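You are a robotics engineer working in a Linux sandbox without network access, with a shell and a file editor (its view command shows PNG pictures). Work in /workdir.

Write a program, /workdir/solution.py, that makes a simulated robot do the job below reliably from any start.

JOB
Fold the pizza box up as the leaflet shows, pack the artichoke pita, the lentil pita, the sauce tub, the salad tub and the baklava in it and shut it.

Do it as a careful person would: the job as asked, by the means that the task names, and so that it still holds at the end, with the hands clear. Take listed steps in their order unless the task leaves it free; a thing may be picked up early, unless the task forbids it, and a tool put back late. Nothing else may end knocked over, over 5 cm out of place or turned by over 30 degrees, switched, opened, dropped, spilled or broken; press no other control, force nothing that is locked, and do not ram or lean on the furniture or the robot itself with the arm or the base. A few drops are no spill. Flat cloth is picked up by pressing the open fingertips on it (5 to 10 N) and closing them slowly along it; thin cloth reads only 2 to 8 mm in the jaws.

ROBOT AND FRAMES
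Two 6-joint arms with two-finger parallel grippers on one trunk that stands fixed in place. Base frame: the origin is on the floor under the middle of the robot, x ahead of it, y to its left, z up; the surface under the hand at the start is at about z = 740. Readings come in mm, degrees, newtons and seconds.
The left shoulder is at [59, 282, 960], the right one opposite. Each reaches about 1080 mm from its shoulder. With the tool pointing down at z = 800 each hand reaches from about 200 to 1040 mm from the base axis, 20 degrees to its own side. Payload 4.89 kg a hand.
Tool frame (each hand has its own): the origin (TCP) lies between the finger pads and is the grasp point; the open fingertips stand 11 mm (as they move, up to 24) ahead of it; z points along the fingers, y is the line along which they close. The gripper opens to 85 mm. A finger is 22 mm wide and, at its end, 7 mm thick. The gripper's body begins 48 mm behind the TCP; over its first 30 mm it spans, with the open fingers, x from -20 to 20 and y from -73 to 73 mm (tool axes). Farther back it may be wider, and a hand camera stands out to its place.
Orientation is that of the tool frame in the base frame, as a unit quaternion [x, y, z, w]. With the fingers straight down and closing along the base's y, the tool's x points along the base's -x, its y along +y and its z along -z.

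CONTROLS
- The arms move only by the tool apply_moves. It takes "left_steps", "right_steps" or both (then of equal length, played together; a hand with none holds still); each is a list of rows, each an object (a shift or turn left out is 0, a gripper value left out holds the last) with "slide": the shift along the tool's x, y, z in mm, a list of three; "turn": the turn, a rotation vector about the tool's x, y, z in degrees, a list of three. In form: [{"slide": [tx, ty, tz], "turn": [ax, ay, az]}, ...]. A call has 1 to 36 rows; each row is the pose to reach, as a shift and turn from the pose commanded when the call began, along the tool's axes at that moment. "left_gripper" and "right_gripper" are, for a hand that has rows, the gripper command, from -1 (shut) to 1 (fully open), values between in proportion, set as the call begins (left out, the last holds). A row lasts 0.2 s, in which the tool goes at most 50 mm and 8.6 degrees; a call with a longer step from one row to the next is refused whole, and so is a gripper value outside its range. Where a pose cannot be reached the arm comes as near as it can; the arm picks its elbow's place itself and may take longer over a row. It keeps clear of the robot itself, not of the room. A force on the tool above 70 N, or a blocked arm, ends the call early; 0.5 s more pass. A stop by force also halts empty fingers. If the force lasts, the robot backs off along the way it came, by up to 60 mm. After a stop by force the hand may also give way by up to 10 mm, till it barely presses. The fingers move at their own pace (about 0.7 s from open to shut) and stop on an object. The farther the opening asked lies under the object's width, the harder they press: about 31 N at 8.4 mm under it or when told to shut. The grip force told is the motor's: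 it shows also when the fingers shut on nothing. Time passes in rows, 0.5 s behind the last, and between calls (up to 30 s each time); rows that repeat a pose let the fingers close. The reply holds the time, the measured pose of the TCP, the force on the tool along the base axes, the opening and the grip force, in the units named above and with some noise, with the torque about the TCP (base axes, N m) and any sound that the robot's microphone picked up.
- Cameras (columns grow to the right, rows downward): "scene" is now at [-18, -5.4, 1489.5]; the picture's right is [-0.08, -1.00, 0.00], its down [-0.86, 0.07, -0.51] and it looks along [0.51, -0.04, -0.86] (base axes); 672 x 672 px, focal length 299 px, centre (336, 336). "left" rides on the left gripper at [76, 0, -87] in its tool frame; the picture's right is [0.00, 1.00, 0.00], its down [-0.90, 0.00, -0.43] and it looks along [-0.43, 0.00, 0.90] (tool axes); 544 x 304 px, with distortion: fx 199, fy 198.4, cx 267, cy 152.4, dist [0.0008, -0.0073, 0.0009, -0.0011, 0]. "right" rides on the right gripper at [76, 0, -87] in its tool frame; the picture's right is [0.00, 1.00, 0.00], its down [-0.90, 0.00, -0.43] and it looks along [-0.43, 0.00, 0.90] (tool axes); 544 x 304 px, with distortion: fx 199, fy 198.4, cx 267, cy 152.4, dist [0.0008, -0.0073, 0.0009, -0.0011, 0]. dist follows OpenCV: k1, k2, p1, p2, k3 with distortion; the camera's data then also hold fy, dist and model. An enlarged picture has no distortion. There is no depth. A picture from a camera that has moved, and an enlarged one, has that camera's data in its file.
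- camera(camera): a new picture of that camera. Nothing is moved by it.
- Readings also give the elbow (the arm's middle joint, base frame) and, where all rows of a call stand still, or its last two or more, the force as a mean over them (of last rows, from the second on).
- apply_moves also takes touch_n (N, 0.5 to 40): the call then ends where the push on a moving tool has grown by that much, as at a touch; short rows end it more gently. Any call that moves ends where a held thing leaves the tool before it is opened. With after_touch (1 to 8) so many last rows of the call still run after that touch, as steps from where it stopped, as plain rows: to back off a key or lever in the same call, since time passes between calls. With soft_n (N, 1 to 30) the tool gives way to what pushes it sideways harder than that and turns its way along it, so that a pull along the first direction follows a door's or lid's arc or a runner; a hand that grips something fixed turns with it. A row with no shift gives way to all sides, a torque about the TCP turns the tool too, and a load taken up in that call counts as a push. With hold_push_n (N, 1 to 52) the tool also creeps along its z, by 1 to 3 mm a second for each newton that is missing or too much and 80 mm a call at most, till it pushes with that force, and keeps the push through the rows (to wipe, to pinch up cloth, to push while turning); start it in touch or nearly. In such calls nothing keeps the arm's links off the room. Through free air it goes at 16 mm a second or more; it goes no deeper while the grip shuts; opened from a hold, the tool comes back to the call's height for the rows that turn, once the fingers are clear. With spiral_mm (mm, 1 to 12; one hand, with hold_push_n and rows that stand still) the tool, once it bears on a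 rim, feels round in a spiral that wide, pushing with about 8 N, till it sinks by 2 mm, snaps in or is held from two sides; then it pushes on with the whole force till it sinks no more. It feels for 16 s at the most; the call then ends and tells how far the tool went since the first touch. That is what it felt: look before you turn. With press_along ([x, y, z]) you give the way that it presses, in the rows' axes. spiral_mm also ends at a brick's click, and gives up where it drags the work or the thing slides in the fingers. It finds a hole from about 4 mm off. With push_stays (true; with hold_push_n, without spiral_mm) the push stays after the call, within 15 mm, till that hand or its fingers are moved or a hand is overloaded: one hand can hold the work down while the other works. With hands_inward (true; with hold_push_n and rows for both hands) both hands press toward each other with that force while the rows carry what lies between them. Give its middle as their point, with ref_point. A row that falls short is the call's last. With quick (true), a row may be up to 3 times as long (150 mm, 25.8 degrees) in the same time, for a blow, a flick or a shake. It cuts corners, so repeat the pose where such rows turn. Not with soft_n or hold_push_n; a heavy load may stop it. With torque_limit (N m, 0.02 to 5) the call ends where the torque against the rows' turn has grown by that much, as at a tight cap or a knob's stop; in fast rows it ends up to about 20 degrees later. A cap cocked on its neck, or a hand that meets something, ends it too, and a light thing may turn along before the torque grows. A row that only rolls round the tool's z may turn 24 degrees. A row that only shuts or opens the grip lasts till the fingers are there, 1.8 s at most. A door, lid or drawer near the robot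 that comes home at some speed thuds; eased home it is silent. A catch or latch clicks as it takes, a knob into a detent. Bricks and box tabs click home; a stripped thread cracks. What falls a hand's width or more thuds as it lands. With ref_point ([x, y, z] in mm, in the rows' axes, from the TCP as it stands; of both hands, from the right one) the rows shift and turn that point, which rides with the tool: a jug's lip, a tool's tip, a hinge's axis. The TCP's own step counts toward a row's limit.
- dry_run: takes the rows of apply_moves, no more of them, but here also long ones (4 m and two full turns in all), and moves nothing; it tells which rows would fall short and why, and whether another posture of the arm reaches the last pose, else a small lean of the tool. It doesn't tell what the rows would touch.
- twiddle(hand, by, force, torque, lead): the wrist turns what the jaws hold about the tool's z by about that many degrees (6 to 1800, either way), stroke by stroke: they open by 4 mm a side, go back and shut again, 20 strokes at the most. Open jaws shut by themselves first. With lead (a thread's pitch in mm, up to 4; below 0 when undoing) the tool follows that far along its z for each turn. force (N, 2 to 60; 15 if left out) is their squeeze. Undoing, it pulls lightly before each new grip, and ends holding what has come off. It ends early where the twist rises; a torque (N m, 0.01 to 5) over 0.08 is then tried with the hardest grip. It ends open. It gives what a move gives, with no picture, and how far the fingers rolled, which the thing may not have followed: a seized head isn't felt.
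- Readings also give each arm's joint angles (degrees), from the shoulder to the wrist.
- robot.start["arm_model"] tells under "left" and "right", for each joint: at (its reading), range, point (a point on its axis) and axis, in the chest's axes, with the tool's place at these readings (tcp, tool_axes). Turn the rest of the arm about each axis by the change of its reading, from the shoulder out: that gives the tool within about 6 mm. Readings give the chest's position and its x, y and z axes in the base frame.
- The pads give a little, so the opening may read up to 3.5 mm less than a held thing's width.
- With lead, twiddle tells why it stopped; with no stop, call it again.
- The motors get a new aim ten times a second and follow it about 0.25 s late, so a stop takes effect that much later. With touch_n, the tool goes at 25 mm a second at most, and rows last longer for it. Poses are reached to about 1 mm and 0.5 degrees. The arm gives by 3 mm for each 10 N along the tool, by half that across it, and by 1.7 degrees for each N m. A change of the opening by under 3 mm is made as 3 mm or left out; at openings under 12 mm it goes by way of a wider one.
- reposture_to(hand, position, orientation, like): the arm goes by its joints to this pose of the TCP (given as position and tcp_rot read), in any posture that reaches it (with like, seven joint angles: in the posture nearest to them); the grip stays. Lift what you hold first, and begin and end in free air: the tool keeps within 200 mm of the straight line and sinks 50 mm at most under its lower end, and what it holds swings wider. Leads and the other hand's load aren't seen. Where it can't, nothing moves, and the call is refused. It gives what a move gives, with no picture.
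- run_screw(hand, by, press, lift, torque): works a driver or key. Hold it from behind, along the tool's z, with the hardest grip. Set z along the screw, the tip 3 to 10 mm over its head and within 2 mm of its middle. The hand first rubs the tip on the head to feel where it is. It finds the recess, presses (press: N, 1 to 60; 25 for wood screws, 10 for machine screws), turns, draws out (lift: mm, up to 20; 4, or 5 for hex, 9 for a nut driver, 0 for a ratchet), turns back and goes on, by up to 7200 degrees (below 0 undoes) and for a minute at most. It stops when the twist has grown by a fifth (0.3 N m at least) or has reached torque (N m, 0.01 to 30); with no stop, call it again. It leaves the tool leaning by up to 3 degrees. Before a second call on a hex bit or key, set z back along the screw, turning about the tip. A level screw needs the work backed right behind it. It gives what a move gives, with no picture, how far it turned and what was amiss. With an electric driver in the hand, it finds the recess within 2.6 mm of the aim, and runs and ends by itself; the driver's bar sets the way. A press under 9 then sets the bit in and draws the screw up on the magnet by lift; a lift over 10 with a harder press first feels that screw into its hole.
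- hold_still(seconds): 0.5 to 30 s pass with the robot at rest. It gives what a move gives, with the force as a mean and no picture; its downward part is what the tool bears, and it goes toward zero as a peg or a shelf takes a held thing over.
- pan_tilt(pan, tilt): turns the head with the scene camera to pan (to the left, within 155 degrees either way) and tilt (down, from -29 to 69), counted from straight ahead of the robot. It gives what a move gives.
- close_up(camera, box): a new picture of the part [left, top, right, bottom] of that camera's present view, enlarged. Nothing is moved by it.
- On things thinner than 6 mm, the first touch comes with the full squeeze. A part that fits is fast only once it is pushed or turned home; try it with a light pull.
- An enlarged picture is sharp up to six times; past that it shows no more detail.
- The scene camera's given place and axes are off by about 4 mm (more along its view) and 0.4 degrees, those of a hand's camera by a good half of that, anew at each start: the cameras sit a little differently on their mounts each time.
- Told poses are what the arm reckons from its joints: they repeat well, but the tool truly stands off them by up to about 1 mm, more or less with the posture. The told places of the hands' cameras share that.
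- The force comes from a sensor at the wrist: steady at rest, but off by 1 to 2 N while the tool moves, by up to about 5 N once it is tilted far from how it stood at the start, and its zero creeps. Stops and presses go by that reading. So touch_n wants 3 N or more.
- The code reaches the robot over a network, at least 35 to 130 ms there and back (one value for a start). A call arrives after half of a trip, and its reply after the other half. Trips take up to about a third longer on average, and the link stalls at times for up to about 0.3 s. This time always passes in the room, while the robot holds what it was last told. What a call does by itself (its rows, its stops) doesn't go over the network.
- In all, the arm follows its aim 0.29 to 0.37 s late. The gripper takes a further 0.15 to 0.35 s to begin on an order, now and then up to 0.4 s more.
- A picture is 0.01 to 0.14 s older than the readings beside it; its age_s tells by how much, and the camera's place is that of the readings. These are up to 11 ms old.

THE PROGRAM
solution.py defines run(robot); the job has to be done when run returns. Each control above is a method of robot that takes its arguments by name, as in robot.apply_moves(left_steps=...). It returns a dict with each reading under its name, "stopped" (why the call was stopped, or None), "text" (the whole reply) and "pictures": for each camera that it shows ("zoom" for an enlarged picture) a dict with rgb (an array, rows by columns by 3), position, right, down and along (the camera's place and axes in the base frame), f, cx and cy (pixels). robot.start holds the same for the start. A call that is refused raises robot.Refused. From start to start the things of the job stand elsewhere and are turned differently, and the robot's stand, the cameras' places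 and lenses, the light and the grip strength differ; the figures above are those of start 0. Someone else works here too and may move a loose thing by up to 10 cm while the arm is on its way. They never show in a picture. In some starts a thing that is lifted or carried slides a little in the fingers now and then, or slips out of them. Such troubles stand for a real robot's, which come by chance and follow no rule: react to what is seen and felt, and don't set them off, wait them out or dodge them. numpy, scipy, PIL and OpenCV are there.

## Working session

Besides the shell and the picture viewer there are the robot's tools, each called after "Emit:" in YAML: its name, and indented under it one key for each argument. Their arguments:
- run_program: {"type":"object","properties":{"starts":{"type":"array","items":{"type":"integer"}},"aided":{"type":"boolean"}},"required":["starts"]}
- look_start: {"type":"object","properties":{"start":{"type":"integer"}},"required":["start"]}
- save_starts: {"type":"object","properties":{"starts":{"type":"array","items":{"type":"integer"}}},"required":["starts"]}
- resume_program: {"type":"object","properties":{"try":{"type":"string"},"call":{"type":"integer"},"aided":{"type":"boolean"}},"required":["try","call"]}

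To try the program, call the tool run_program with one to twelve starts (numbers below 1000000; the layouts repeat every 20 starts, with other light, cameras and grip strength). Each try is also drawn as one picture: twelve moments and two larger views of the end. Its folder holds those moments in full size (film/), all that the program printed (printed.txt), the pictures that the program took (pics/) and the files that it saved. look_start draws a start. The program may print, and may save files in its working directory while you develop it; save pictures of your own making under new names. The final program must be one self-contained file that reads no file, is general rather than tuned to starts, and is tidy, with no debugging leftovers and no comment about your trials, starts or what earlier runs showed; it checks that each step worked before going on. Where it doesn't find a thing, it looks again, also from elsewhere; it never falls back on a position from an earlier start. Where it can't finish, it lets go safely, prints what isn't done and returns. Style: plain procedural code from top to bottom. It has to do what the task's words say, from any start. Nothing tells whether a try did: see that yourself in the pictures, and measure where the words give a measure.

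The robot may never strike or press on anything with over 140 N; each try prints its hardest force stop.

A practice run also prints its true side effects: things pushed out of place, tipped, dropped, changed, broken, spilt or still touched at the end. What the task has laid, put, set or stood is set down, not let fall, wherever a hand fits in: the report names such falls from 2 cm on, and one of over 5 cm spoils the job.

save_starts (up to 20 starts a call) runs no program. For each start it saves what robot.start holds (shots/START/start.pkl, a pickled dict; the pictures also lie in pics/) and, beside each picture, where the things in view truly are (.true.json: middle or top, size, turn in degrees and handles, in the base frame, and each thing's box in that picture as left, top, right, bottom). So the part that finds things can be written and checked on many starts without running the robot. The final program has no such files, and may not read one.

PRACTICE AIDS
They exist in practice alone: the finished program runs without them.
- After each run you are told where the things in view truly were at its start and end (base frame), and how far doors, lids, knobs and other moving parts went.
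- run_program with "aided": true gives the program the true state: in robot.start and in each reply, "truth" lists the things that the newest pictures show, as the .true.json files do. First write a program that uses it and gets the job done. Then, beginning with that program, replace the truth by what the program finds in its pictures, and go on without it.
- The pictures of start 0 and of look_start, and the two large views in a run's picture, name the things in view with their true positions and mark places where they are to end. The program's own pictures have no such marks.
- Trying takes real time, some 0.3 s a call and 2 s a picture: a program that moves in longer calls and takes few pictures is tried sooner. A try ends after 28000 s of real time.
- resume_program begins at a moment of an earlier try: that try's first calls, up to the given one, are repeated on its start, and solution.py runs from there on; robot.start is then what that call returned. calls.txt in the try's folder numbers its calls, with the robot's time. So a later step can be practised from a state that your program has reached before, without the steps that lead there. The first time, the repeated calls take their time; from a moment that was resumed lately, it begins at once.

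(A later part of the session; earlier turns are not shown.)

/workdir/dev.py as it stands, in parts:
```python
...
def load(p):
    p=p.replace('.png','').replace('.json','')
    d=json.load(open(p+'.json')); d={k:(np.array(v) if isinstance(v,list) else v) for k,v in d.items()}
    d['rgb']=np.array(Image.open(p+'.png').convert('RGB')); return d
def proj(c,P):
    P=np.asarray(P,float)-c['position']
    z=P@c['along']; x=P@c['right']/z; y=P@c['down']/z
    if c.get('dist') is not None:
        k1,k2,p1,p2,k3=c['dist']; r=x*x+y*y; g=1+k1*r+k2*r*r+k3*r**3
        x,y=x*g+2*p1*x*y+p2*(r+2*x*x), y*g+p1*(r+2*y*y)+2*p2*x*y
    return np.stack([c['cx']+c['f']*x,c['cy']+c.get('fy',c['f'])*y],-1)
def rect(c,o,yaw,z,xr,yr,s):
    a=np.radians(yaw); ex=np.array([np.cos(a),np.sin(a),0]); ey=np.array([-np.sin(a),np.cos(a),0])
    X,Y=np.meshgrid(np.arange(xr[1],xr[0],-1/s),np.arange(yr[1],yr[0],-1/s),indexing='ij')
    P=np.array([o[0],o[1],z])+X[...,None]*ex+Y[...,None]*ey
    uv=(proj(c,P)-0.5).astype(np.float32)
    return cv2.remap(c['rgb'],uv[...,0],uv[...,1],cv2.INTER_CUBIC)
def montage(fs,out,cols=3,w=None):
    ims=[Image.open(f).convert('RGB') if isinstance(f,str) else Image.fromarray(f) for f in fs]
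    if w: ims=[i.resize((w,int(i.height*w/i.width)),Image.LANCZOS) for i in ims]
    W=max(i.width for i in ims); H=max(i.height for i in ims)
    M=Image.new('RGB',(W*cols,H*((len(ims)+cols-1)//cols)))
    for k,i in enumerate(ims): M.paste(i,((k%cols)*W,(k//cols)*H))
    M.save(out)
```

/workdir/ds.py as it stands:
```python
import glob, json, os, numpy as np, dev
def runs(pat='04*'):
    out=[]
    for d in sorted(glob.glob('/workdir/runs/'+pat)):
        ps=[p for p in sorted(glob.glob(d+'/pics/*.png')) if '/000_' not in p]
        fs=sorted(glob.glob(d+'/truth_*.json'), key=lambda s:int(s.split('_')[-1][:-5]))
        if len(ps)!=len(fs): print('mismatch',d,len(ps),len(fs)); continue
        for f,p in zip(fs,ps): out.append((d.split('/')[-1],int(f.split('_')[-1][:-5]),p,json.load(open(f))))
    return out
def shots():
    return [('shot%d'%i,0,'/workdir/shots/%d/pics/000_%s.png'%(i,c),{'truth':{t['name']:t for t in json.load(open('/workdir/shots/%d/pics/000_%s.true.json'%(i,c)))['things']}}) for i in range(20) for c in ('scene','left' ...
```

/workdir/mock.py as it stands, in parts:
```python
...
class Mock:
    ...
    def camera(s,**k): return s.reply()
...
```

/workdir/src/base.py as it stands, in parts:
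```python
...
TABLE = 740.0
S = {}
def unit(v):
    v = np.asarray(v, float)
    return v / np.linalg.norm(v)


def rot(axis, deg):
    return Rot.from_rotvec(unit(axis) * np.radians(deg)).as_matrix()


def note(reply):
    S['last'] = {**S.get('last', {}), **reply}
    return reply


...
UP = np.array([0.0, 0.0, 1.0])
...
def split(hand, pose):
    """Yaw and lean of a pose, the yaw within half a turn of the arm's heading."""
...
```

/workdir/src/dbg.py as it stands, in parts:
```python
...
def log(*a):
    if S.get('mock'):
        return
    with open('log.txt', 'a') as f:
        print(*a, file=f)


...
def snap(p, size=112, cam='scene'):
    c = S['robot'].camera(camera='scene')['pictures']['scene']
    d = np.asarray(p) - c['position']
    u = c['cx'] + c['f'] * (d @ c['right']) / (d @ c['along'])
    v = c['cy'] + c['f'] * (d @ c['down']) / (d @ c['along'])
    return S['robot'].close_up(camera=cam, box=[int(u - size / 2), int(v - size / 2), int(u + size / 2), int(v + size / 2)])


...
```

```bash
cd /workdir
python3 - <<'E' 2>&1 | grep -v mismatch
import ds, dev, numpy as np, cv2, collections
np.set_printoptions(precision=2,suppress=True,linewidth=200)
D=collections.defaultdict(list)
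for r in ds.runs('04*')+ds.runs('037*')+ds.shots():
    c=dev.load(r[2]); L=np.log(c['rgb'].astype(np.float32)+4); F=np.dstack([L[...,0]-L[...,1],L[...,1]-L[...,2],L[...,1]])
    m=(F[...,0]<-0.1)&(F[...,1]>0)&(F[...,1]<0.42)&(c['rgb'][...,1]>50)
    if m.sum()<1500: continue
    ref=np.median(F[m],0); cam=r[2].split('_')[-1][:-4]; cam='scene' if cam=='scene' else 'hand'
    D['table',cam].append(ref)
    def samp(P):
        uv=dev.proj(c,P).astype(int)
        if (uv<2).any() or (uv[:,0]>=F.shape[1]-2).any() or (uv[:,1]>=F.shape[0]-2).any(): return None
        v=F[uv[:,1],uv[:,0]]
        if cam=='hand' and (uv[:,1]>165).any(): return None
        return np.median(v,0)-ref
    for k,t in r[3]['truth'].items():
        a=np.radians(t.get('yaw',0)); R=np.array([[np.cos(a),-np.sin(a)],[np.sin(a),np.cos(a)]]); th=np.arange(16)*np.pi/8; ring=np.c_[np.cos(th),np.sin(th)]
        if 'pita' in k and 'rack' not in k and 'size' in t and t['size'][0]==100: parts={'body':np.c_[np.r_[-35:-22:3,22:35:3],np.full(10,-8)],'label':ring*11}
        elif k.endswith(' tub'): parts={'body':ring*22,'label':ring*12}
        elif k=='baklava': parts={'body':np.c_[np.r_[-24:-14:2,15:25:2],np.zeros(10)],'label':ring*4}
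        elif k=='pizza box': parts={'body':ring*80}
        else: continue
        if t['centre'][2]>760 or (k=='pizza box' and r[1]>20): continue
        for p,q in parts.items():
            v=samp(np.c_[q@R.T+t['centre'][:2],np.full(len(q),t['foot_top_z'][1])])
            if v is not None: D[k+' '+p,cam].append(v)
for k in sorted(D):
    v=np.array(D[k]); print(k,len(v),'5%',np.percentile(v,5,0),'med',np.median(v,0),'95%',np.percentile(v,95,0))
E
```

```text
('artichoke pita body', 'hand') 91 5% [ 0.15 -0.18  0.16] med [ 0.24 -0.12  0.53] 95% [0.4  0.17 0.65]
('artichoke pita body', 'scene') 20 5% [ 0.15 -0.24  0.49] med [ 0.23 -0.15  0.63] 95% [ 0.24 -0.11  0.72]
('artichoke pita label', 'hand') 130 5% [-0.26 -0.01 -0.2 ] med [-0.16  0.12  0.06] 95% [0.4  0.18 0.33]
('artichoke pita label', 'scene') 20 5% [-0.17 -0.12 -0.05] med [-0.04  0.04  0.2 ] 95% [0.17 0.14 0.52]
('baklava body', 'hand') 53 5% [ 0.41  0.24 -0.2 ] med [0.53 0.5  0.15] 95% [0.58 0.73 0.31]
('baklava body', 'scene') 20 5% [0.37 0.36 0.1 ] med [0.49 0.49 0.18] 95% [0.54 0.68 0.3 ]
('baklava label', 'hand') 60 5% [ 0.26  0.39 -0.24] med [0.34 0.58 0.09] 95% [0.48 0.75 0.26]
('baklava label', 'scene') 20 5% [0.33 0.54 0.04] med [0.41 0.68 0.18] 95% [0.51 0.79 0.32]
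('lentil pita body', 'hand') 43 5% [0.33 0.16 0.11] med [0.44 0.21 0.17] 95% [0.47 0.23 0.27]
('lentil pita body', 'scene') 20 5% [0.42 0.18 0.09] med [0.46 0.22 0.21] 95% [0.47 0.25 0.29]
('lentil pita label', 'hand') 52 5% [ 0.39 -0.01 -1.05] med [ 0.81  0.05 -0.37] 95% [1.06 0.16 0.21]
('lentil pita label', 'scene') 20 5% [ 0.5   0.04 -0.73] med [ 0.74  0.15 -0.33] 95% [1.02 0.24 0.13]
('pizza box body', 'hand') 4 5% [0.38 0.11 0.15] med [0.39 0.14 0.26] 95% [0.4  0.15 0.3 ]
('pizza box body', 'scene') 20 5% [0.36 0.1  0.1 ] med [0.38 0.13 0.25] 95% [0.39 0.15 0.27]
('salad tub body', 'hand') 46 5% [ 0.12  0.16 -0.1 ] med [0.19 0.27 0.03] 95% [0.22 0.44 0.17]
('salad tub body', 'scene') 20 5% [ 0.05  0.23 -0.09] med [0.14 0.34 0.03] 95% [0.18 0.4  0.21]
('salad tub label', 'hand') 54 5% [-0.06  0.33 -0.46] med [-0.03  0.41 -0.09] 95% [0.   0.52 0.09]
('salad tub label', 'scene') 20 5% [-0.04  0.33 -0.21] med [ 0.01  0.46 -0.  ] 95% [0.1  0.54 0.12]
('sauce tub body', 'hand') 41 5% [ 0.17 -0.09  0.03] med [ 0.3  -0.    0.39] 95% [0.39 0.04 0.51]
('sauce tub body', 'scene') 20 5% [ 0.19 -0.1  -0.06] med [ 0.28 -0.04  0.55] 95% [0.34 0.05 0.71]
('sauce tub label', 'hand') 52 5% [ 0.47  0.03 -0.57] med [ 0.84  0.21 -0.18] 95% [0.98 0.34 0.22]
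('sauce tub label', 'scene') 20 5% [ 0.52  0.01 -0.29] med [ 0.77  0.19 -0.05] 95% [0.9  0.29 0.21]
('table', 'hand') 343 5% [-0.31  0.13  4.67] med [-0.2   0.22  4.9 ] 95% [-0.11  0.3   5.11]
('table', 'scene') 20 5% [-0.24  0.16  4.71] med [-0.21  0.21  4.8 ] 95% [-0.15  0.27  5.06]
```

```bash
cd /workdir && cat > src/model.py <<'E'


def blank_panels():
    """name: (parent, the way it points from its crease, the crease's distance, outline), all in the flat blank."""
    def both(*half):
        return list(half) + [(-x, y) for x, y in half[::-1]]

    panels = {'base': (None, (0, 1), 0, both((101.5, -106.5), (101.5, 106.5))),
              'front wall': ('base', (0, -1), 106.5, both((101.5, -106.5), (101.5, -160))),
              'wall top': ('front wall', (0, -1), 160, both((98.5, -160), (98.5, -166))),
              'inner wall': ('wall top', (0, -1), 166, both((98.5, -166), (98.5, -217.5))),
              'back wall': ('base', (0, 1), 106.5, both((101.5, 106.5), (101.5, 160))),
              'lid': ('back wall', (0, 1), 160, both((97, 160), (97, 362))),
              'lid flap': ('lid', (0, 1), 362, both((94, 362), (81, 406)))}
    side = [(101.5, -103.5), (154.5, -103.5), (154.5, 103.5), (101.5, 103.5)]
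    wing = [(97, 165), (108, 170), (120.5, 181), (131.5, 196), (142, 214), (142, 339), (97, 357)]
    ear = [(104.5, 103.5), (152.5, 103.5), (152.5, 143.5), (143.5, 163), (104.5, 163)]
    tab = [(41, -217.5), (75, -217.5), (75, -220.5), (41, -220.5)]
    for s, name in FLANKS.items():
        panels[name + ' side'] = 'base', (s, 0), 101.5, [(s * x, y) for x, y in side]
        panels[name + ' wing'] = 'lid', (s, 0), 97, [(s * x, y) for x, y in wing]
        panels[name + ' tab'] = 'inner wall', (0, -1), 217.5, [(s * x, y) for x, y in tab]
        for e, end in ENDS.items():
            panels[f'{name} {end} ear'] = name + ' side', (0, e), 103.5, [(s * x, e * y) for x, y in ear]
    return panels


FLANKS = {1: 'far', -1: 'near'}
ENDS = {-1: 'front', 1: 'back'}
PANELS = blank_panels()


def box_shape(guess):
    """The corners of each panel, for a guess at the box's place and at the angles of its creases."""
    frames, solids = {None: (np.array([guess['x'], guess['y'], TABLE + 1.5]), rot(UP, guess['yaw']))}, []
    for name, (parent, way, crease, outline) in PANELS.items():
        (p, r), way = frames[parent], np.array([*way, 0.0])
        turn = rot([way[1], -way[0], 0], guess[name]) if name in guess else np.eye(3)
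        p, r = frames[name] = p + r @ (way - turn @ way) * crease, r @ turn
        solids.append(p + np.array([(x, y, z) for z in (1.5, -1.5) for x, y in outline]) @ r.T)
    return solids
E
cat > src/see.py <<'E'


def view_of(camera, picture):
    """A picture with its camera's place, and its colours as logarithms relative to the green table's."""
    red, green, blue = cv2.split(np.log(cv2.GaussianBlur(picture['rgb'].astype(np.float32), (0, 0), 0.6) + 4))
    tint = np.dstack([red - green, green - blue, green])
    table = (tint[..., 1] - tint[..., 0] > 0.28) & (tint[..., 0] < 0) & (green > 4)
    if table.sum() > 3000:
        S['green', camera] = np.median(tint[table], axis=0)
    tint -= S.get(('green', camera), np.float32([-0.2, 0.22, 4.9]))
    share = tint[..., 0] / 0.39
    off = tint[..., 1] - 0.14 * share
    known = (off > -0.11) & (off < 0.12 + 0.1 * np.clip(share, 0, 2)) & (share < 2) & (green > 3.5)
    view = dict(camera=camera, tint=tint, tone=(np.clip(2 * share - 1, -1, 1) * known).astype(np.float32),
                position=np.array(picture['position'], float),
                axes=np.column_stack([picture[k] for k in ('right', 'down', 'along')]),
                focal=np.array([picture['f'], picture.get('fy', picture['f'])]),
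                centre=np.array([picture['cx'], picture['cy']]) - 0.5, lens=picture.get('dist', [0] * 5))
    return remounted(view, S.get('mounts', {}))


def snap(camera):
    return view_of(camera, note(S['robot'].camera(camera=camera))['pictures'][camera])


def remounted(view, errors):
    """The view, with its camera shifted and turned on its mount."""
    error = np.array([errors.get((view['camera'], k), 0.0) for k in range(6)])
    return dict(view, position=view['position'] + view['axes'] @ error[:3],
                axes=view['axes'] @ Rot.from_rotvec(error[3:], degrees=True).as_matrix())


def project(view, points):
    x, y, z = np.moveaxis((points - view['position']) @ view['axes'], -1, 0)
    x, y = x / np.maximum(z, 20), y / np.maximum(z, 20)
    (k1, k2, p1, p2, _), r = view['lens'], np.minimum(x * x + y * y, 3)
    gain = 1 + k1 * r + k2 * r * r
    bent = [x * gain + 2 * p1 * x * y + p2 * (r + 2 * x * x), y * gain + 2 * p2 * x * y + p1 * (r + 2 * y * y)]
    return (np.stack(bent, -1) * view['focal'] + view['centre']).astype(np.float32)


def sample(image, pixels):
    return cv2.remap(image, pixels[..., 0], pixels[..., 1], cv2.INTER_LINEAR)


def covered(view, solids):
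    mask = np.zeros(view['tone'].shape, np.uint8)
    for corners in np.split(project(view, np.vstack(solids)), np.cumsum([len(s) for s in solids])[:-1]):
        cv2.fillConvexPoly(mask, cv2.convexHull(np.int32(corners * 16)), 1, shift=4)
    return mask


def overlap(views, solids):
    """The pixels of the thing's colour that the solids cover, less those of the table's."""
    return sum(float(np.vdot(covered(view, solids).astype(np.float32), view['tone'])) for view in views)


def climb(views, shape, guess, steps, rounds=4):
    """Improves a guess in steps that are halved in each round."""
    best = overlap(views, shape(guess))
    for scale in 0.5 ** np.arange(rounds):
        for _ in range(12):
            before = best
            for key, step in steps.items():
                for trial in ({**guess, key: guess[key] + step * scale}, {**guess, key: guess[key] - step * scale}):
                    score = overlap(views, shape(trial))
                    if score > best:
                        guess, best = trial, score
            if best == before:
                break
    return guess


def outline_matches(view, solids, reach):
    """Points on the outline of the solids (as weights on their corners), its normals, and how far along these
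    the picture's outline lies (nan where there is none). Also how many of the points lie on known ground."""
    corners = np.vstack(solids)
    pixels, spots, first = project(view, corners), [], 0
    for solid in solids:
        ring = first + cv2.convexHull(pixels[first:first + len(solid)], returnPoints=False)[:, 0]
        first += len(solid)
        for i, j in zip(ring, np.roll(ring, -1)):
            count = min(60, int(np.linalg.norm(pixels[j] - pixels[i]) / 4 + 0.5))
            spots += [(i, j, (k + 0.5) / count) for k in range(count)]
    i, j, t = (np.array(column) for column in zip(*spots or [(0, 1, 0.5)]))
    weights = np.eye(len(corners))[i] * (1 - t[:, None]) + np.eye(len(corners))[j] * t[:, None]
    normals = (pixels[j] - pixels[i])[:, ::-1] * np.float32([1, -1])
    normals /= np.linalg.norm(normals, axis=1, keepdims=True) + 1e-6
    along = np.arange(-reach - 2, reach + 3, dtype=np.float32)
    lines = project(view, weights @ corners)[:, None] + along[:, None] * normals[:, None]
    free = sample(covered(view, solids), lines)[:, reach + 4] == 0
    tone = sample(view['tone'], lines)
    inner, before, after, outer = tone[:, :-5], tone[:, 2:-3], tone[:, 3:-2], tone[:, 5:]
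    edge = (before > 0) & (after < 0) & (np.maximum(inner, tone[:, 1:-4]) > 0.4) & (outer < -0.5)
    offsets = np.where(edge, along[2:-3] + before / np.maximum(before - after, 1e-3), np.inf)
    nearest = offsets[np.arange(len(offsets)), np.abs(offsets).argmin(1)]
    clear = free & (np.abs(tone[:, [reach - 1, reach + 5]]).min(1) > 0.5)
    found = free & np.isfinite(nearest)
    return weights[found], normals[found], nearest[found], (clear | found).sum()


def refine(views, shape, guess, spreads, reaches=(10, 6, 4, 3, 3)):
    """Fits the shape's outline to the views. Gives the better guess and the share of the outline that fits."""
    spread, moved = np.array(list(spreads.values()), float), np.zeros(len(spreads))

    def changed(by):
        return {**guess, **{key: guess.get(key, 0) + d for key, d in zip(spreads, by * spread)}}

    for reach in reaches:
        trials = [changed(moved + nudge) for nudge in np.vstack([0 * moved, 0.02 * np.eye(len(moved))])]
        shapes = [shape(trial) for trial in trials]
        slopes, gaps, seen = [], [], 0
        for view in views:
            weights, normals, offsets, count = outline_matches(remounted(view, trials[0]), shapes[0], reach)
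            places = np.array([(project(remounted(view, trial), weights @ np.vstack(solids)) * normals).sum(1)
                               for trial, solids in zip(trials, shapes)])
            slopes.append((places[1:] - places[0]).T / 0.02)
            gaps.append(offsets)
            seen += count
        slopes, gaps, step = np.vstack(slopes), np.concatenate(gaps), 0 * moved
        for _ in range(4):
            trust = slopes.T / (1 + ((gaps - slopes @ step) * 4 / reach) ** 2)
            step = np.linalg.solve(trust @ slopes + np.eye(len(moved)), trust @ gaps - moved)
        moved += step
    S['dbg'] = gaps - slopes @ step, np.sqrt(np.diag(np.linalg.inv(trust @ slopes + np.eye(len(moved))))) * spread
    return changed(moved), (np.abs(gaps - slopes @ step) < 1.5).sum() / max(seen, 20)
E
cat > vt.py <<'E'
"""offline helpers for vision tests"""
import numpy as np, cv2, dev, ds, time
for f in ('base','model','see'): exec(open('/workdir/src/%s.py'%f).read())
np.set_printoptions(precision=1,suppress=True,linewidth=200)
TN={'pizza box right side':'far side','pizza box left side':'near side','pizza box right back ear':'far back ear','pizza box left back ear':'near back ear','pizza box right front ear':'far front ear','pizza box left front ear':'near front ear','pizza box right lid wing':'far wing','pizza box left lid wing':'near wing'}
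def tname(k): return TN.get(k,k[10:])
def view(p):
    return view_of(p.split('_')[-1][:-4],dev.load(p))
def draw(v,solids,scale=2,rgb=None):
    im=rgb if rgb is not None else np.uint8(np.dstack([127+120*v['tone']]*3))
    im=cv2.resize(im,None,fx=scale,fy=scale,interpolation=cv2.INTER_CUBIC)
    for s in solids:
        cv2.polylines(im,[cv2.convexHull(np.int32(((project(v,s)+.5)*scale-.5)*16))],True,(255,0,0),1,cv2.LINE_AA,4)
    return im
def true_guess(truths,old={}):
    g=dict(old)
    for t in truths:
        for k,v in t.items():
            if k.startswith('pizza box ') and 'now' in v: g[tname(k)]=v['now']
            if k=='pizza box': g.update(x=v['centre'][0],y=v['centre'][1],yaw=v['yaw'])
    return g
def looks(pat):
    R=ds.runs(pat); out=[]; g={}; run=None
    for k,r in enumerate(R):
        if r[0]!=run: g={}; run=r[0]
        g=true_guess([r[3]['truth']],g)
        if k and r[2].endswith('right.png') and R[k-1][2].endswith('left.png') and R[k-1][1]==r[1]-1: out.append((r[0],r[1],[R[k-1][2],r[2]],g))
    return out
E
python3 - <<'E'
from vt import *
rng=np.random.default_rng(0)
for run,n,ps,g in looks('040_start[25]*'):
    V=[view(p) for p in ps]; t=time.time()
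    g0=dict(g,x=g['x']+rng.normal()*12,y=g['y']+rng.normal()*12,yaw=g['yaw']+rng.normal()*5)
    g1=climb(V,box_shape,g0,dict(x=16,y=16,yaw=4),3)
    sp=dict(x=10,y=10,yaw=3,**{k:8 for k in g if k in PANELS and abs(g[k])>5})
    g2,q=refine(V,box_shape,g1,sp); res,sd=S['dbg']; t=time.time()-t
    one=[refine([v],box_shape,g2,sp)[0] for v in V]
    e=lambda a: np.array([a[k]-g[k] for k in('x','y','yaw')])
    print(run[4:],n,'climb',e(g1),'fit',e(g2),'L',e(one[0]),'R',e(one[1]),'q%.2f n%d m%.2f s%.2f t%.1f'%(q,len(res),np.median(res),np.std(res),t),' '.join('%s%+.0f'%(''.join(w[0] for w in k.split()),g2[k]-g[k]) for k in sp if k in PANELS and abs(g2[k]-g[k])>2.5))
E
```

```text
start27 3 climb [ 1.5 -1.6 -0.8] fit [ 1.2 -0.8 -0.3] L [ 0.8 -5.8 -0.3] R [-3.5  0.9  0.2] q0.55 n326 m0.19 s1.22 t0.1 
start27 9 climb [-2.7  1.6 -0.2] fit [ 0.2 -0.2  0.1] L [ 0.4 -5.4  0.1] R [-4.8  0.3  0.4] q0.58 n330 m0.25 s1.23 t0.1 
start27 23 climb [-0.4 -0.6  0.5] fit [ 0.1 -0.3  0.4] L [ 0.3 -5.2  0.4] R [-4.9  0.4  0.8] q0.52 n295 m0.17 s1.24 t0.1 fbe-7
start27 35 climb [0.8 0.5 0.2] fit [-2.2  0.  -0.3] L [ 1.1 -4.3  0.3] R [-4.7  0.9  0.7] q0.46 n376 m0.56 s1.42 t0.1 nfe+6 ns+4
start27 52 climb [ 0.1  1.4 -0.2] fit [-3.5 -0.8 -0.7] L [ 0.8 -4.9  0. ] R [-5.1  0.8  0.2] q0.47 n309 m0.29 s1.40 t0.1 fbe+5 ns+5 ffe+6
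start27 92 climb [-0.8  1.5 -0.6] fit [-1.1  1.2 -0.4] L [ 1.2 -1.5 -0.2] R [-2.8  1.9  0.4] q0.67 n437 m0.06 s1.08 t0.1 nfe-4 fw-8 wt+6 ns+3
start27 98 climb [ 0.9  0.5 -0.6] fit [-1.4  2.3 -0.9] L [ 1.4  2.1 -0.5] R [-2.7 10.2  0. ] q0.70 n448 m0.16 s1.08 t0.1 fw-9 wt+4 iw+4 fbe+5 ns+3
start27 115 climb [-3.6  0.  -1.2] fit [-2.5  2.7 -0.9] L [ 0.9  2.8 -0.5] R [-3.1 11.2  0.1] q0.65 n426 m0.15 s1.12 t0.1 fw-9 wt+4 iw+3 ns+4
start27 175 climb [2.8 1.1 0.3] fit [-5.4  2.1 -0.1] L [ 1.7 -2.2 -0.3] R [-5.   2.2  0.2] q0.81 n489 m-0.00 s0.64 t0.1 bw+4 fw-8 wt+10 iw-3 fw-5 ns+7 fs-10
start27 244 climb [0.9 2.5 0.1] fit [-3.8  1.5  0. ] L [ 2.  -2.7 -0.2] R [-3.5  1.8  0.6] q0.81 n426 m-0.04 s0.70 t0.1 bw-3 fw-8 wt+7 fbe-4 ns+6 fs-9 lf-4
start27 260 climb [-0.1 -6.5 -0.8] fit [ -4.6 -11.2   0.1] L [ -2.4 -11.6  -0.3] R [-3.   2.2  0.2] q0.67 n382 m-0.02 s0.73 t0.1 l+12 nfe-5 bw-11 fw+6 nw+6 fw+3 ns+6 ffe+4 fs-7 lf+16
start29 3 climb [-1.5 -1.4 -0.2] fit [-1.8  1.6 -0.2] L [-1.7  1.8 -0.1] R [-1.5 -5.3 -0.5] q0.78 n257 m-0.11 s0.89 t0.1 
start29 9 climb [ 0.2 -1.6 -1.1] fit [-0.3  2.  -0.6] L [ 0.   2.2 -0.6] R [-3.5 -4.1 -0.8] q0.79 n382 m-0.12 s1.00 t0.1 
start29 23 climb [-2.1  0.9 -0.4] fit [-0.4  2.   0.3] L [0.  2.1 0.3] R [-3.2 -4.1 -0. ] q0.70 n366 m-0.02 s1.04 t0.1 fbe+5
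start29 35 climb [-3.8  1.4 -0.7] fit [-3.7  2.1 -0.5] L [-1.4  2.4 -0.1] R [-4.7 -4.2 -0.4] q0.75 n422 m0.15 s0.96 t0.1 nfe+3 ns+3
start29 52 climb [ 0.2  1.5 -0.2] fit [-3.3  1.4 -0.8] L [-0.1  1.8 -0.3] R [-3.8 -4.5 -0.6] q0.72 n382 m0.14 s0.94 t0.1 nfe+3 ns+4 fbe-8
start29 86 climb [-2.4 -0.2 -1.2] fit [-3.1 -0.4 -0.7] L [-0.6  1.5 -0.3] R [-3.5 -3.5 -0.6] q0.76 n465 m0.34 s0.86 t0.1 nfe-8 fw+4 ns+3 fbe+10
start29 92 climb [-2.5 -0.1 -0.7] fit [-3.   0.3 -0.5] L [-0.3  1.6 -0.1] R [-3.6 -2.6 -0.4] q0.80 n423 m0.34 s0.86 t0.1 fw+3 ns+3 fbe+11 ffe-8
start29 109 climb [-3.5  0.7 -0.9] fit [-3.2 -0.3 -0.7] L [-0.4  2.3 -0.2] R [-3.7 -2.6 -0.5] q0.75 n447 m0.36 s0.88 t0.1 nfe-8 fw+5 ns+4 ffe-7
start29 161 climb [-3.6  1.8 -0.3] fit [-3.6 -2.6  0.1] L [-0.1  1.5  0.2] R [-3.8 -2.9 -0. ] q0.93 n500 m0.00 s0.59 t0.1 nfe-3 fw+7 nw+5 ns+4 fbe-5 ffe+3 lf-6
start29 214 climb [2.8 2.  0.7] fit [-4.1 -2.5 -0.1] L [-0.7  1.8 -0. ] R [-4.3 -2.8 -0.1] q0.92 n531 m0.02 s0.63 t0.1 nfe-3 fw+7 nw+5 ns+4 fbe-3 lf-7
start29 230 climb [-2.  -0.1 -0.3] fit [-4.2  2.6  0.1] L [-4.5  2.7  0.3] R [-4.2 -3.2 -0.1] q0.81 n493 m0.02 s0.71 t0.1 nfe-9 l-6 fw-12 bw+3 wt-6 ns+4 nbe-3 ffe-10
start57 3 climb [-1.   3.8  1.2] fit [-1.6  1.5  0.7] L [-2.3  1.3  0.7] R [-0.9  1.5  0.5] q0.81 n381 m0.39 s0.88 t0.1 
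start57 9 climb [-2.4  4.6  0.4] fit [-1.4  1.6  0.8] L [-1.9  1.6  0.8] R [-0.6  1.6  0.5] q0.78 n375 m0.25 s0.96 t0.1 
start57 20 climb [0.  4.6 0.1] fit [-0.8  1.1 -0. ] L [-1.5  1.2 -0. ] R [ 0.2  0.8 -0.3] q0.73 n337 m0.30 s1.02 t0.1 
start57 31 climb [ 0.2  4.1 -0.3] fit [-1.4  2.1 -0.2] L [-1.8  2.4 -0.1] R [-0.8  1.8 -0.5] q0.73 n393 m0.18 s1.04 t0.1 
start57 48 climb [ 0.6  4.  -0.1] fit [-1.5  1.9 -0.1] L [-1.5  2.1 -0.1] R [-0.1  1.8 -0.4] q0.66 n344 m0.10 s1.04 t0.1 
start57 92 climb [0.4 3.5 0.5] fit [-0.8  2.4  0.9] L [-1.6  1.8  0.9] R [-0.5  3.   0.5] q0.77 n423 m0.05 s0.82 t0.1 wt+5
start57 98 climb [-3.3  3.6 -1.1] fit [0.1 2.7 0.2] L [-1.3  2.4  0.1] R [ 0.4  2.9 -0.2] q0.69 n404 m0.14 s1.02 t0.1 
start57 115 climb [-0.5  2.9 -0.6] fit [-0.5  3.2  0.1] L [-1.5  3.2  0.1] R [-0.3  3.1 -0.3] q0.72 n426 m0.14 s0.86 t0.1 wt+3
start57 169 climb [-3.4  2.9 -0.2] fit [-0.7  2.4  0.4] L [-1.6  1.3  0.4] R [-0.7  2.6  0.3] q0.86 n479 m-0.00 s0.64 t0.1 fw-5 ffe-3
start57 224 climb [-0.8  3.   0.2] fit [-0.4  2.1  0.7] L [-0.7  1.5  0.7] R [-0.5  2.1  0.6] q0.92 n515 m-0.00 s0.58 t0.1 fw-5 fbe-6 ffe-3
start57 240 climb [-2.1  1.   0.3] fit [0.1 2.4 0.1] L [1.8 2.5 0.2] R [-0.1  2.3 -0.1] q0.96 n525 m0.03 s0.62 t0.1 bw-4 ffe-3
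```

```bash
cd /workdir && cat > src/find.py <<'E'


PITA = [(-48, -26), (-49, -20), (-45, -7), (-37, 7), (-26, 18), (-13, 25), (0, 27)]
PITA += [(-x, y) for x, y in PITA[-2::-1]]
TUB = [(26.5 * np.cos(a), 26.5 * np.sin(a)) for a in np.arange(16) * np.pi / -8]
FOODS = {
    'baklava': dict(outline=[(-34, 0), (0, 23), (34, 0), (0, -23)], width=38, height=24, closing=56, place=(50, 0), turn=0,
                    label=8, colours=[(0.33, 0.6, 0.05), (0.54, 0.52, 0.12)]),
    'sauce tub': dict(outline=TUB, width=53, height=28, closing=None, place=(42, 59), turn=0,
                      label=17, colours=[(0.87, 0.22, -0.2), (0.3, 0, 0.4)]),
    'salad tub': dict(outline=TUB, width=53, height=28, closing=None, place=(42, -57), turn=0,
                      label=17, colours=[(-0.03, 0.44, -0.15), (0.19, 0.31, 0)]),
    'artichoke pita': dict(outline=PITA, width=54, height=26, closing=90, place=(-37, 41), turn=0,
                           label=15.5, colours=[(-0.17, 0.11, -0.05), (0.23, -0.13, 0.5)]),
    'lentil pita': dict(outline=PITA, width=54, height=26, closing=90, place=(-37, -39), turn=0,
                        label=15.5, colours=[(0.88, 0.06, -0.45), (0.45, 0.21, 0.15)])}


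def plan_view(view, key, low, high, z, step):
    """A layer of the view as seen from above on a level plane, and the points of its cells. Rows run along x."""
    x, y = np.meshgrid(np.arange(low[0], high[0], step), np.arange(low[1], high[1], step), indexing='ij')
    points = np.dstack([x, y, np.full(x.shape, z)]).astype(float)
    return sample(view[key], project(view, points)), points


def largest(mask, size):
    count, labels, stats, _ = cv2.connectedComponentsWithStats(cv2.morphologyEx(np.uint8(mask), cv2.MORPH_OPEN, np.ones(size, np.uint8)))
    return (labels == 1 + stats[1:, 4].argmax()) if count > 1 else np.zeros(mask.shape, bool)


def survey(view):
    """Finds the green table, the blank on it and the foot of the leaflet behind it. True if all are there."""
    area = (100, -800), (1400, 1100), TABLE, 3
    (tone, points), tint = plan_view(view, 'tone', *area), plan_view(view, 'tint', *area)[0]
    green = cv2.morphologyEx(np.uint8(tone < -0.5), cv2.MORPH_OPEN, np.ones((5, 5), np.uint8)) > 0
    green &= largest(cv2.dilate(np.uint8(green), np.ones((25, 25), np.uint8)), (1, 1))
    if green.sum() < 8000:
        return False
    front = np.percentile(points[green][:, 0], 0.3)
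    back = np.percentile(points[green][:, 0], 99.7)
    right, left = np.percentile(points[green][:, 1], (0.2, 99.8))
    table = (points[..., 0] > front) & (points[..., 0] < back) & (points[..., 1] > right) & (points[..., 1] < left)
    blank = largest(table & (tone > 0.5), (5, 5))
    white = table & (tint[..., 0] > 0.1) & (tint[..., 1] < 0) & (tint[..., 2] > 0.1) & (points[..., 0] > front + 250)
    leaflet = cv2.morphologyEx(np.uint8(white & (points[..., 1] > right + 150)), cv2.MORPH_OPEN, np.ones((1, 37), np.uint8)) > 0
    if blank.sum() < 9000 or not leaflet.any():
        return False
    S['table'] = np.array([front, right]), np.array([back, left])
    S['front'], S['foot'] = front * 1.03, points[leaflet][:, 0].min()
    x, y, _ = points[blank].mean(0)
    guess = climb([view], box_shape, dict(x=x, y=y - 80, yaw=0), dict(x=32, y=32, yaw=12))
    S['guess'], fit = refine([view], box_shape, guess, dict(x=10, y=10, yaw=3), (4, 3, 3))
    S['dbg'] = fit
    return fit > 0.5


def spot_food(view, name, low, high, floor):
    """The middle of the top of a food that stands on this level within these bounds, and how poorly its colours match."""
    food = FOODS[name]
    tint, points = plan_view(view, 'tint', np.subtract(low, 26), np.add(high, 26), floor + food['height'], 1.5)
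    radius = np.hypot(*np.mgrid[-17:18, -17:18]) * 1.5
    zones = radius < food['label'] - 1, (radius > food['label'] + 1.5) & (radius < food['label'] + 8.5)
    misfit = 0
    for colour, zone in zip(food['colours'], zones):
        apart = (((tint - np.float32(colour)) / np.float32([0.09 + 0.16 * abs(colour[0]), 0.07 + 0.2 * abs(colour[1]), 0.6])) ** 2).sum(-1)
        misfit += cv2.filter2D(apart / (apart + 3), -1, np.float32(zone / zone.sum() / 2))[17:-17, 17:-17]
    best = np.unravel_index(misfit.argmin(), misfit.shape)
    return points[17:-17, 17:-17][best], misfit[best]


def food_outline(view, name, top):
    """The middle and the turn at which the food's outline lies on the strongest edges."""
    food = FOODS[name]
    corners = np.array([(x, y, 0.0) for x, y in food['outline']])
    sides = np.roll(corners, -1, 0) - corners
    spots = [(corner + side * t, unit(np.cross(UP, side))) for corner, side in zip(corners, sides)
             for count in [int(np.linalg.norm(side) / 4)] for t in (np.arange(count) + 0.5) / count]
    shifts = np.array([(x, y, 0) for x in np.arange(-4.5, 5, 1.5) for y in np.arange(-4.5, 5, 1.5)])
    best = 0, top, 0
    for yaw in range(0, 360, 3) if food['closing'] else [0]:
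        points, normals = (np.array(column) @ rot(UP, yaw).T for column in zip(*spots))
        if food['closing']:
            points[:, 2] = np.where(((view['position'] - top - points) * normals).sum(1) > 0, 3 - food['height'], -3)
        points = top + points + shifts[:, None]
        inner, outer = (sample(view['tint'], project(view, points + normals * d)) for d in (-2, 2))
        edges = np.sqrt(np.minimum(np.linalg.norm((inner - outer) * [1, 1, 0.5], axis=-1), 0.3)).mean(1)
        if edges.max() > best[0]:
            best = edges.max(), top + shifts[edges.argmax()], yaw
    return best[1] - UP * food['height'] / 2, best[2]
E
sed -i "s/for f in ('base','model','see')/for f in ('base','model','see','find')/" vt.py; python3 - <<'E'
from vt import *
import json
E=json.load(open('edges.json')); P=json.load(open('places.json'))
for r in ds.shots()[::3]:
    i=r[0][4:]; S.clear(); v=view(r[2]); T=r[3]['truth']; t=time.time(); ok=survey(v); b=T['pizza box']
    if 'guess' not in S: print(i,'FAIL'); continue
    g=S['guess']; out=''
    for k in FOODS:
        top,m=spot_food(v,k,*S['table'],TABLE); c,y=food_outline(v,k,top)
        if k in T: out+=' %.2f/%.0f'%(m,np.linalg.norm(c-T[k]['centre']))+('/%d'%abs((y-T[k]['yaw']+90)%180-90) if FOODS[k]['closing'] else '')
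        else: out+=' (%.2f)'%m
    print(i,ok,'q%.2f'%S['dbg'],np.array([g['x']-b['centre'][0],g['y']-b['centre'][1],g['yaw']-b['yaw']]),'front%+.0f foot%+.0f'%(S['front']-E[i]['front'],S['foot']-(2*P[i][0][0]-E[i]['front']+34)),out,'t%.1f'%(time.time()-t))
E
```

```text
0 True q0.70 [0.8 1.9 0.2] front+1 foot+10  0.23/5/1 0.23/0 0.22/2 0.18/4/0 0.22/3/1 t0.5
1 True q0.93 [-5.6  3.3  0.6] front-5 foot+6  0.12/3/1 0.41/724 0.17/8 0.26/3/0 0.21/3/1 t0.5
2 True q1.00 [ 2.5 -6.7 -0.6] front+4 foot+12  0.24/7/1 0.29/3 0.19/4 0.26/5/1 0.25/7/0 t0.4
3 True q0.97 [-3.1 -1.  -0.6] front+0 foot+6  0.21/2/5 0.15/4 0.17/7 0.19/4/1 0.26/3/3 t0.5
4 True q0.95 [ 0.5  0.3 -0.2] front+2 foot+14  0.12/3/2 0.22/1 0.16/0 0.17/0/0 0.19/0/1 t0.4
5 True q0.92 [ -1.  -14.7   0.3] front-2 foot+10  0.10/16/2 0.17/14 0.19/14 0.21/14/0 0.23/14/0 t0.4
6 True q0.89 [ 6.2 -4.4 -0.3] front+4 foot+22  0.17/12/1 0.42/685 0.31/6 0.35/11/1 0.24/11/0 t0.5
7 True q0.99 [ 2.7 -0.2 -0.4] front+8 foot+12  0.26/4/3 0.17/2 0.16/2 0.15/2/2 0.23/3/0 t0.5
8 True q1.00 [-1.9  1.  -0.3] front-2 foot+2  0.18/3/2 0.18/3 0.17/5 0.14/4/1 0.24/1/1 t0.5
9 True q0.88 [ 8.1 -8.6 -0.6] front+7 foot+20  0.21/13/6 0.21/8 0.19/10 0.38/13/3 0.30/16/2 t0.5
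10 True q0.97 [-0.4  4.  -1.2] front-2 foot+10  0.24/6/0 0.21/9 0.18/10 0.23/7/2 0.23/6/0 t0.4
11 True q0.99 [-10.7  -6.4   0.3] front-9 foot-0  0.17/6/0 0.15/9 0.15/8 0.18/8/1 0.26/9/1 t0.5
12 True q1.00 [-6.7 -1.2  0.1] front-4 foot+4  0.14/5/3 0.42/667 0.17/6 0.22/5/0 0.20/5/2 t0.4
13 True q0.99 [2.1 1.4 0.3] front+4 foot+16  0.12/3/1 0.31/1 0.17/2 0.25/2/0 0.28/4/1 t0.5
14 True q1.00 [-4.3 -0.6  0.5] front-2 foot-3  0.18/2/4 0.33/4 0.15/4 0.25/3/0 0.23/2/1 t0.5
15 True q0.98 [ 0.1 -0.9  0.1] front+6 foot+14  0.09/0/2 0.16/3 0.16/2 0.28/0/1 0.23/1/2 t0.5
16 True q1.00 [ 2.5 -4.1 -0.1] front+4 foot+16  0.19/5/2 0.18/3 0.22/2 0.25/3/1 0.22/7/2 t0.4
17 True q0.98 [ 1.8 -7.2  0.1] front+1 foot+12  0.25/7/2 0.15/4 0.15/6 0.16/6/0 0.24/6/1 t0.4
18 True q1.00 [-0.3 -1.9  0.2] front+1 foot+3  0.23/5/0 0.29/3 0.18/2 0.28/2/1 0.22/5/0 t0.4
19 True q1.00 [-6.6  2.5 -0.4] front-5 foot+4  0.18/8/1 0.44/8 0.17/10 0.21/8/1 0.24/8/2 t0.4
```

```bash
cd /workdir && python3 - <<'E'
from vt import *
np.set_printoptions(precision=2)
ims=[]
for i in (1,6,12,19,14,15,9):
    r=ds.shots()[3*i]; S.clear(); v=view(r[2]); T=r[3]['truth']; c=dev.load(r[2])
    for k in ('sauce tub',) if i!=9 else ('artichoke pita',):
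        p=np.array(T[k]['centre'])+[0,0,14]
        top,m=spot_food(v,k,p[:2]-18,p[:2]+18,TABLE)
        ims.append(dev.rect(c,top,0,top[2],(-45,45),(-45,45),2))
        th=np.arange(16)*np.pi/8; ring=np.c_[np.cos(th),np.sin(th),0*th]
        print(i,'%.2f'%m,[np.median(sample(v['tint'],project(v,(top+ring*q)[None]))[0],0) for q in (5,12,22)],S['green','scene'])
dev.montage(ims,'/tmp/m.png',7)
E
```

```text
1 0.55 [array([0.61, 0.1 , 0.07], dtype=float32), array([ 0.43, -0.01,  0.21], dtype=float32), array([ 0.26, -0.1 ,  0.38], dtype=float32)] [-0.23  0.16  5.07]
6 0.56 [array([0.44, 0.04, 0.19], dtype=float32), array([0.42, 0.01, 0.18], dtype=float32), array([ 0.24, -0.09,  0.29], dtype=float32)] [-0.17  0.24  5.06]
12 0.43 [array([0.57, 0.1 , 0.16], dtype=float32), array([0.64, 0.12, 0.05], dtype=float32), array([ 0.2 , -0.11,  0.55], dtype=float32)] [-0.19  0.17  4.98]
19 0.44 [array([0.58, 0.11, 0.12], dtype=float32), array([0.61, 0.1 , 0.06], dtype=float32), array([ 0.28, -0.1 ,  0.4 ], dtype=float32)] [-0.25  0.16  5.06]
14 0.33 [array([ 0.68,  0.1 , -0.04], dtype=float32), array([ 0.75,  0.22, -0.15], dtype=float32), array([ 0.19, -0.07,  0.5 ], dtype=float32)] [-0.14  0.28  5.  ]
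15 0.16 [array([ 0.76,  0.18, -0.06], dtype=float32), array([ 0.84,  0.27, -0.22], dtype=float32), array([ 0.27, -0.03,  0.53], dtype=float32)] [-0.22  0.22  4.94]
9 0.38 [array([-0.15,  0.08,  0.18], dtype=float32), array([-0.05, -0.04,  0.15], dtype=float32), array([ 0.13, -0.25,  0.52], dtype=float32)] [-0.14  0.27  5.03]
```

View /tmp/m.png

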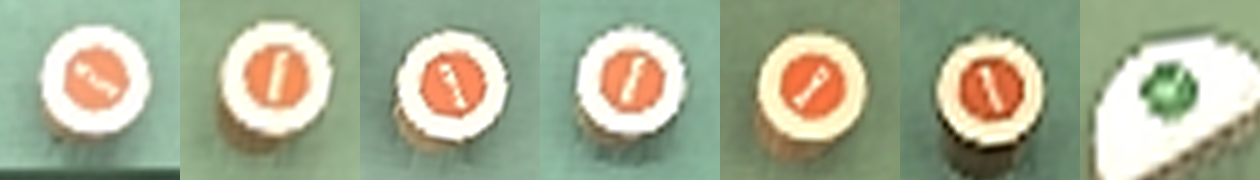

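```bash
cd /workdir && cat > cs.py <<'E'
import ds, dev, numpy as np, cv2, collections, pickle
D=collections.defaultdict(list)
for r in ds.runs('04*')+ds.runs('037*')+ds.shots():
    c=dev.load(r[2]); I=cv2.GaussianBlur(c['rgb'].astype(np.float32),(0,0),0.6); L=np.log(I+4); w,y=L[...,0]-L[...,1],L[...,1]-L[...,2]
    m=(y-w>0.28)&(w<0)&(L[...,1]>4)
    if m.sum()<3000: continue
    ref=np.median(I[m],0); cam='scene' if 'scene' in r[2] else 'hand'
    for k,t in r[3]['truth'].items():
        a=np.radians(t.get('yaw',0)); R=np.array([[np.cos(a),-np.sin(a)],[np.sin(a),np.cos(a)]]); th=np.arange(16)*np.pi/8; ring=np.c_[np.cos(th),np.sin(th)]
        if k in('lentil pita','artichoke pita'): parts={'body':ring*20,'label':ring*10}
        elif k in('sauce tub','salad tub'): parts={'body':ring*22,'label':ring*11}
        elif k=='baklava': parts={'body':ring*14,'label':ring*4}
        else: continue
        if t['centre'][2]>760: continue
        import vt
        v=vt.view(r[2]); p=np.array(t['centre'],float)
        top,mis=vt.spot_food(v,k,p[:2]-(18 if cam=='scene' else 9),p[:2]+(18 if cam=='scene' else 9),t['foot_top_z'][0])
        if k=='sauce tub' and cam=='scene': top=vt.food_outline(v,k,top)[0]+[0,0,14]
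        for pn,q in parts.items():
            uv=dev.proj(c,np.c_[q@R.T+top[:2],np.full(len(q),top[2])]).astype(int)
            if (uv<2).any() or (uv[:,0]>=I.shape[1]-2).any() or (uv[:,1]>=(165 if cam=='hand' else 670)).any(): continue
            D[k+' '+pn].append((np.median(I[uv[:,1],uv[:,0]],0),ref,cam,t['foot_top_z'][0]))
pickle.dump(dict(D),open('/tmp/cs.pkl','wb'))
E
python3 cs.py | grep -v mismatch; python3 - <<'E'
import pickle,numpy as np
np.set_printoptions(precision=2,suppress=True,linewidth=200)
D=pickle.load(open('/tmp/cs.pkl','rb'))
def F(v,o,c):
    L=np.log((v+o)/(c-v)); return np.c_[L[:,0]-L[:,1],L[:,1]-L[:,2],L[:,1]]
for o,c in [(4,1e5),(4,400),(4,330),(4,290),(15,400),(15,330),(15,290),(30,330),(30,290),(60,330)]:
    sd=[];mu=[]
    for k,v in D.items():
        f=F(np.array([x[0] for x in v]),o,c)-F(np.array([x[1] for x in v]),o,c); sd.append((np.percentile(f,95,0)-np.percentile(f,5,0))[:2]); mu.append(np.median(f,0)[:2])
    print(o,c,'spread/scale %.2f'%(np.mean(sd)/np.std(mu,0).mean()))
o,c=15,330
for k,v in D.items():
    f=F(np.array([x[0] for x in v]),o,c)-F(np.array([x[1] for x in v]),o,c); print(k,len(f),np.percentile(f,3,0),np.median(f,0),np.percentile(f,97,0))
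E
```

```text
4 100000.0 spread/scale 0.87
4 400 spread/scale 0.85
4 330 spread/scale 0.92
4 290 spread/scale 1.06
15 400 spread/scale 0.87
15 330 spread/scale 0.96
15 290 spread/scale 1.10
30 330 spread/scale 1.00
30 290 spread/scale 1.15
60 330 spread/scale 1.07
baklava body 72 [ 0.77  0.42 -0.37] [1.   0.73 0.3 ] [1.22 0.95 0.63]
baklava label 82 [ 0.34  0.47 -0.42] [0.53 0.76 0.18] [0.75 1.01 0.56]
artichoke pita label 148 [-0.38  0.1  -0.28] [-0.29  0.18  0.09] [0.7  0.29 0.37]
artichoke pita body 124 [ 0.22 -0.29  0.25] [ 0.34 -0.08  1.22] [0.71 0.3  1.53]
sauce tub label 71 [ 1.3   0.18 -0.82] [ 1.58  0.26 -0.28] [1.93 0.33 0.02]
sauce tub body 55 [ 0.23 -0.14  0.81] [0.56 0.14 1.24] [0.71 0.23 1.49]
salad tub label 74 [-0.09  0.38 -0.65] [-0.05  0.52 -0.14] [0.03 0.63 0.19]
lentil pita label 74 [ 0.67 -0.14 -1.29] [ 1.33 -0.06 -0.65] [1.68 0.29 0.37]
lentil pita body 66 [ 0.66  0.26 -0.18] [0.86 0.33 0.32] [1.14 0.43 0.6 ]
salad tub body 66 [ 0.21  0.24 -0.14] [0.28 0.41 0.05] [0.33 0.59 0.35]
```

```bash
cd /workdir && python3 - <<'E'
s=open('src/see.py').read()
s=s.replace("""    red, green, blue = cv2.split(np.log(cv2.GaussianBlur(picture['rgb'].astype(np.float32), (0, 0), 0.6) + 4))
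    tint = np.dstack([red - green, green - blue, green])
""","""    rgb = cv2.GaussianBlur(picture['rgb'].astype(np.float32), (0, 0), 0.6)
    red, green, blue = cv2.split(np.log(rgb + 4))
    glare = 1 + np.clip((rgb.max(2) - 200) / 75, 0, 1)
    tint = np.dstack([(red - green) * glare, (green - blue) * glare, green])
""")
open('src/see.py','w').write(s)
s=open('src/find.py').read()
s=s.replace("""    tint, points = plan_view(view, 'tint', np.subtract(low, 26), np.add(high, 26), floor + food['height'], 1.5)
""","""    area = np.subtract(low, 26), np.add(high, 26), floor + food['height'], 1.5
    (tint, points), tone = plan_view(view, 'tint', *area), plan_view(view, 'tone', *area)[0]
""").replace("""    misfit = 0
""","""    misfit = 0 if floor > TABLE else np.maximum(0, 0.3 - 1.5 * cv2.blur(np.float32(tone < -0.5), (61, 61)))[17:-17, 17:-17]
""")
open('src/find.py','w').write(s)
E
cat > t_food.py <<'E'
from vt import *
import collections,sys
np.set_printoptions(precision=2)
D=collections.defaultdict(list); NEG=collections.defaultdict(list)
for r in ds.shots()[::3]:
    S.clear(); v=view(r[2]); T=r[3]['truth']; assert survey(v)
    for k in FOODS:
        top,m=spot_food(v,k,*S['table'],TABLE); c,y=food_outline(v,k,top)
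        D[k,'scene'].append((m,np.linalg.norm(c-T[k]['centre']),abs((y-T[k]['yaw']+90)%180-90) if FOODS[k]['closing'] else 0,r[0]))
known={}
for r in ds.runs('040*')+ds.runs('039_start23'):
    v=view(r[2]); T=r[3]['truth']
    if r[1]<5: known={}; continue
    known.update({k:T[k] for k in FOODS if k in T})
    if 'right' not in r[2]: continue
    for k in known:
        t=known[k]; p=np.array(t['centre'],float); uv=project(v,p); fl=t['foot_top_z'][0]
        if k in T and 40<uv[0]<500 and 25<uv[1]<150:
            top,m=spot_food(v,k,p[:2]-150,p[:2]+150,fl); c,y=food_outline(v,k,top)
            D[k,('near' if np.linalg.norm(v['position']-p)<260 else 'far')+('box' if fl>741 else '')].append((m,np.linalg.norm(c-p),abs((y-t['yaw']+90)%180-90) if FOODS[k]['closing'] else 0,r[0][4:]+'/'+r[2][-13:-10]))
        elif not(-40<uv[0]<590 and -40<uv[1]<340):
            for fl in (740,743): NEG[k,fl].append((spot_food(v,k,v['position'][:2]-250,v['position'][:2]+250,fl)[1],r[0][4:]+'/'+r[2][-13:-10]))
for k in sorted(D):
    v=D[k]; a=np.array([x[:3] for x in v],float); print(k,len(v),'med',np.median(a,0),'max',a.max(0),[v[i][3] for i in a.argmax(0)])
for k in sorted(NEG): print('neg',k,len(NEG[k]),['%.2f %s'%x for x in sorted(NEG[k])[:3]])
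E
python3 t_food.py
```

```text
Traceback (most recent call last):
  File "/workdir/t_food.py", line 6, in <module>
    S.clear(); v=view(r[2]); T=r[3]['truth']; assert survey(v)
                                                     ~~~~~~^^^
AssertionError
```

```bash
cd /workdir && python3 - <<'E'
from vt import *
ims=[]
for r in ds.shots()[::3]:
    S.clear(); v=view(r[2]); ok=survey(v)
    print(r[0],ok,'%.2f'%S.get('dbg',-1),end='; ')
    if not ok or S['dbg']<0.8: ims.append(np.uint8(np.dstack([127+120*v['tone'][150:450,100:500]]*3)))
dev.montage(ims[:8],'/tmp/m.png',4)
E
```

```text
shot0 True 0.70; shot1 True 0.92; shot2 True 1.00; shot3 True 0.97; shot4 True 0.95; shot5 True 0.92; shot6 True 0.84; shot7 True 0.99; shot8 True 1.00; shot9 True 0.87; shot10 True 0.97; shot11 True 0.99; shot12 True 1.00; shot13 True 0.98; shot14 True 1.00; shot15 True 0.98; shot16 True 1.00; shot17 True 0.98; shot18 True 1.00; shot19 False -1.00; 
```

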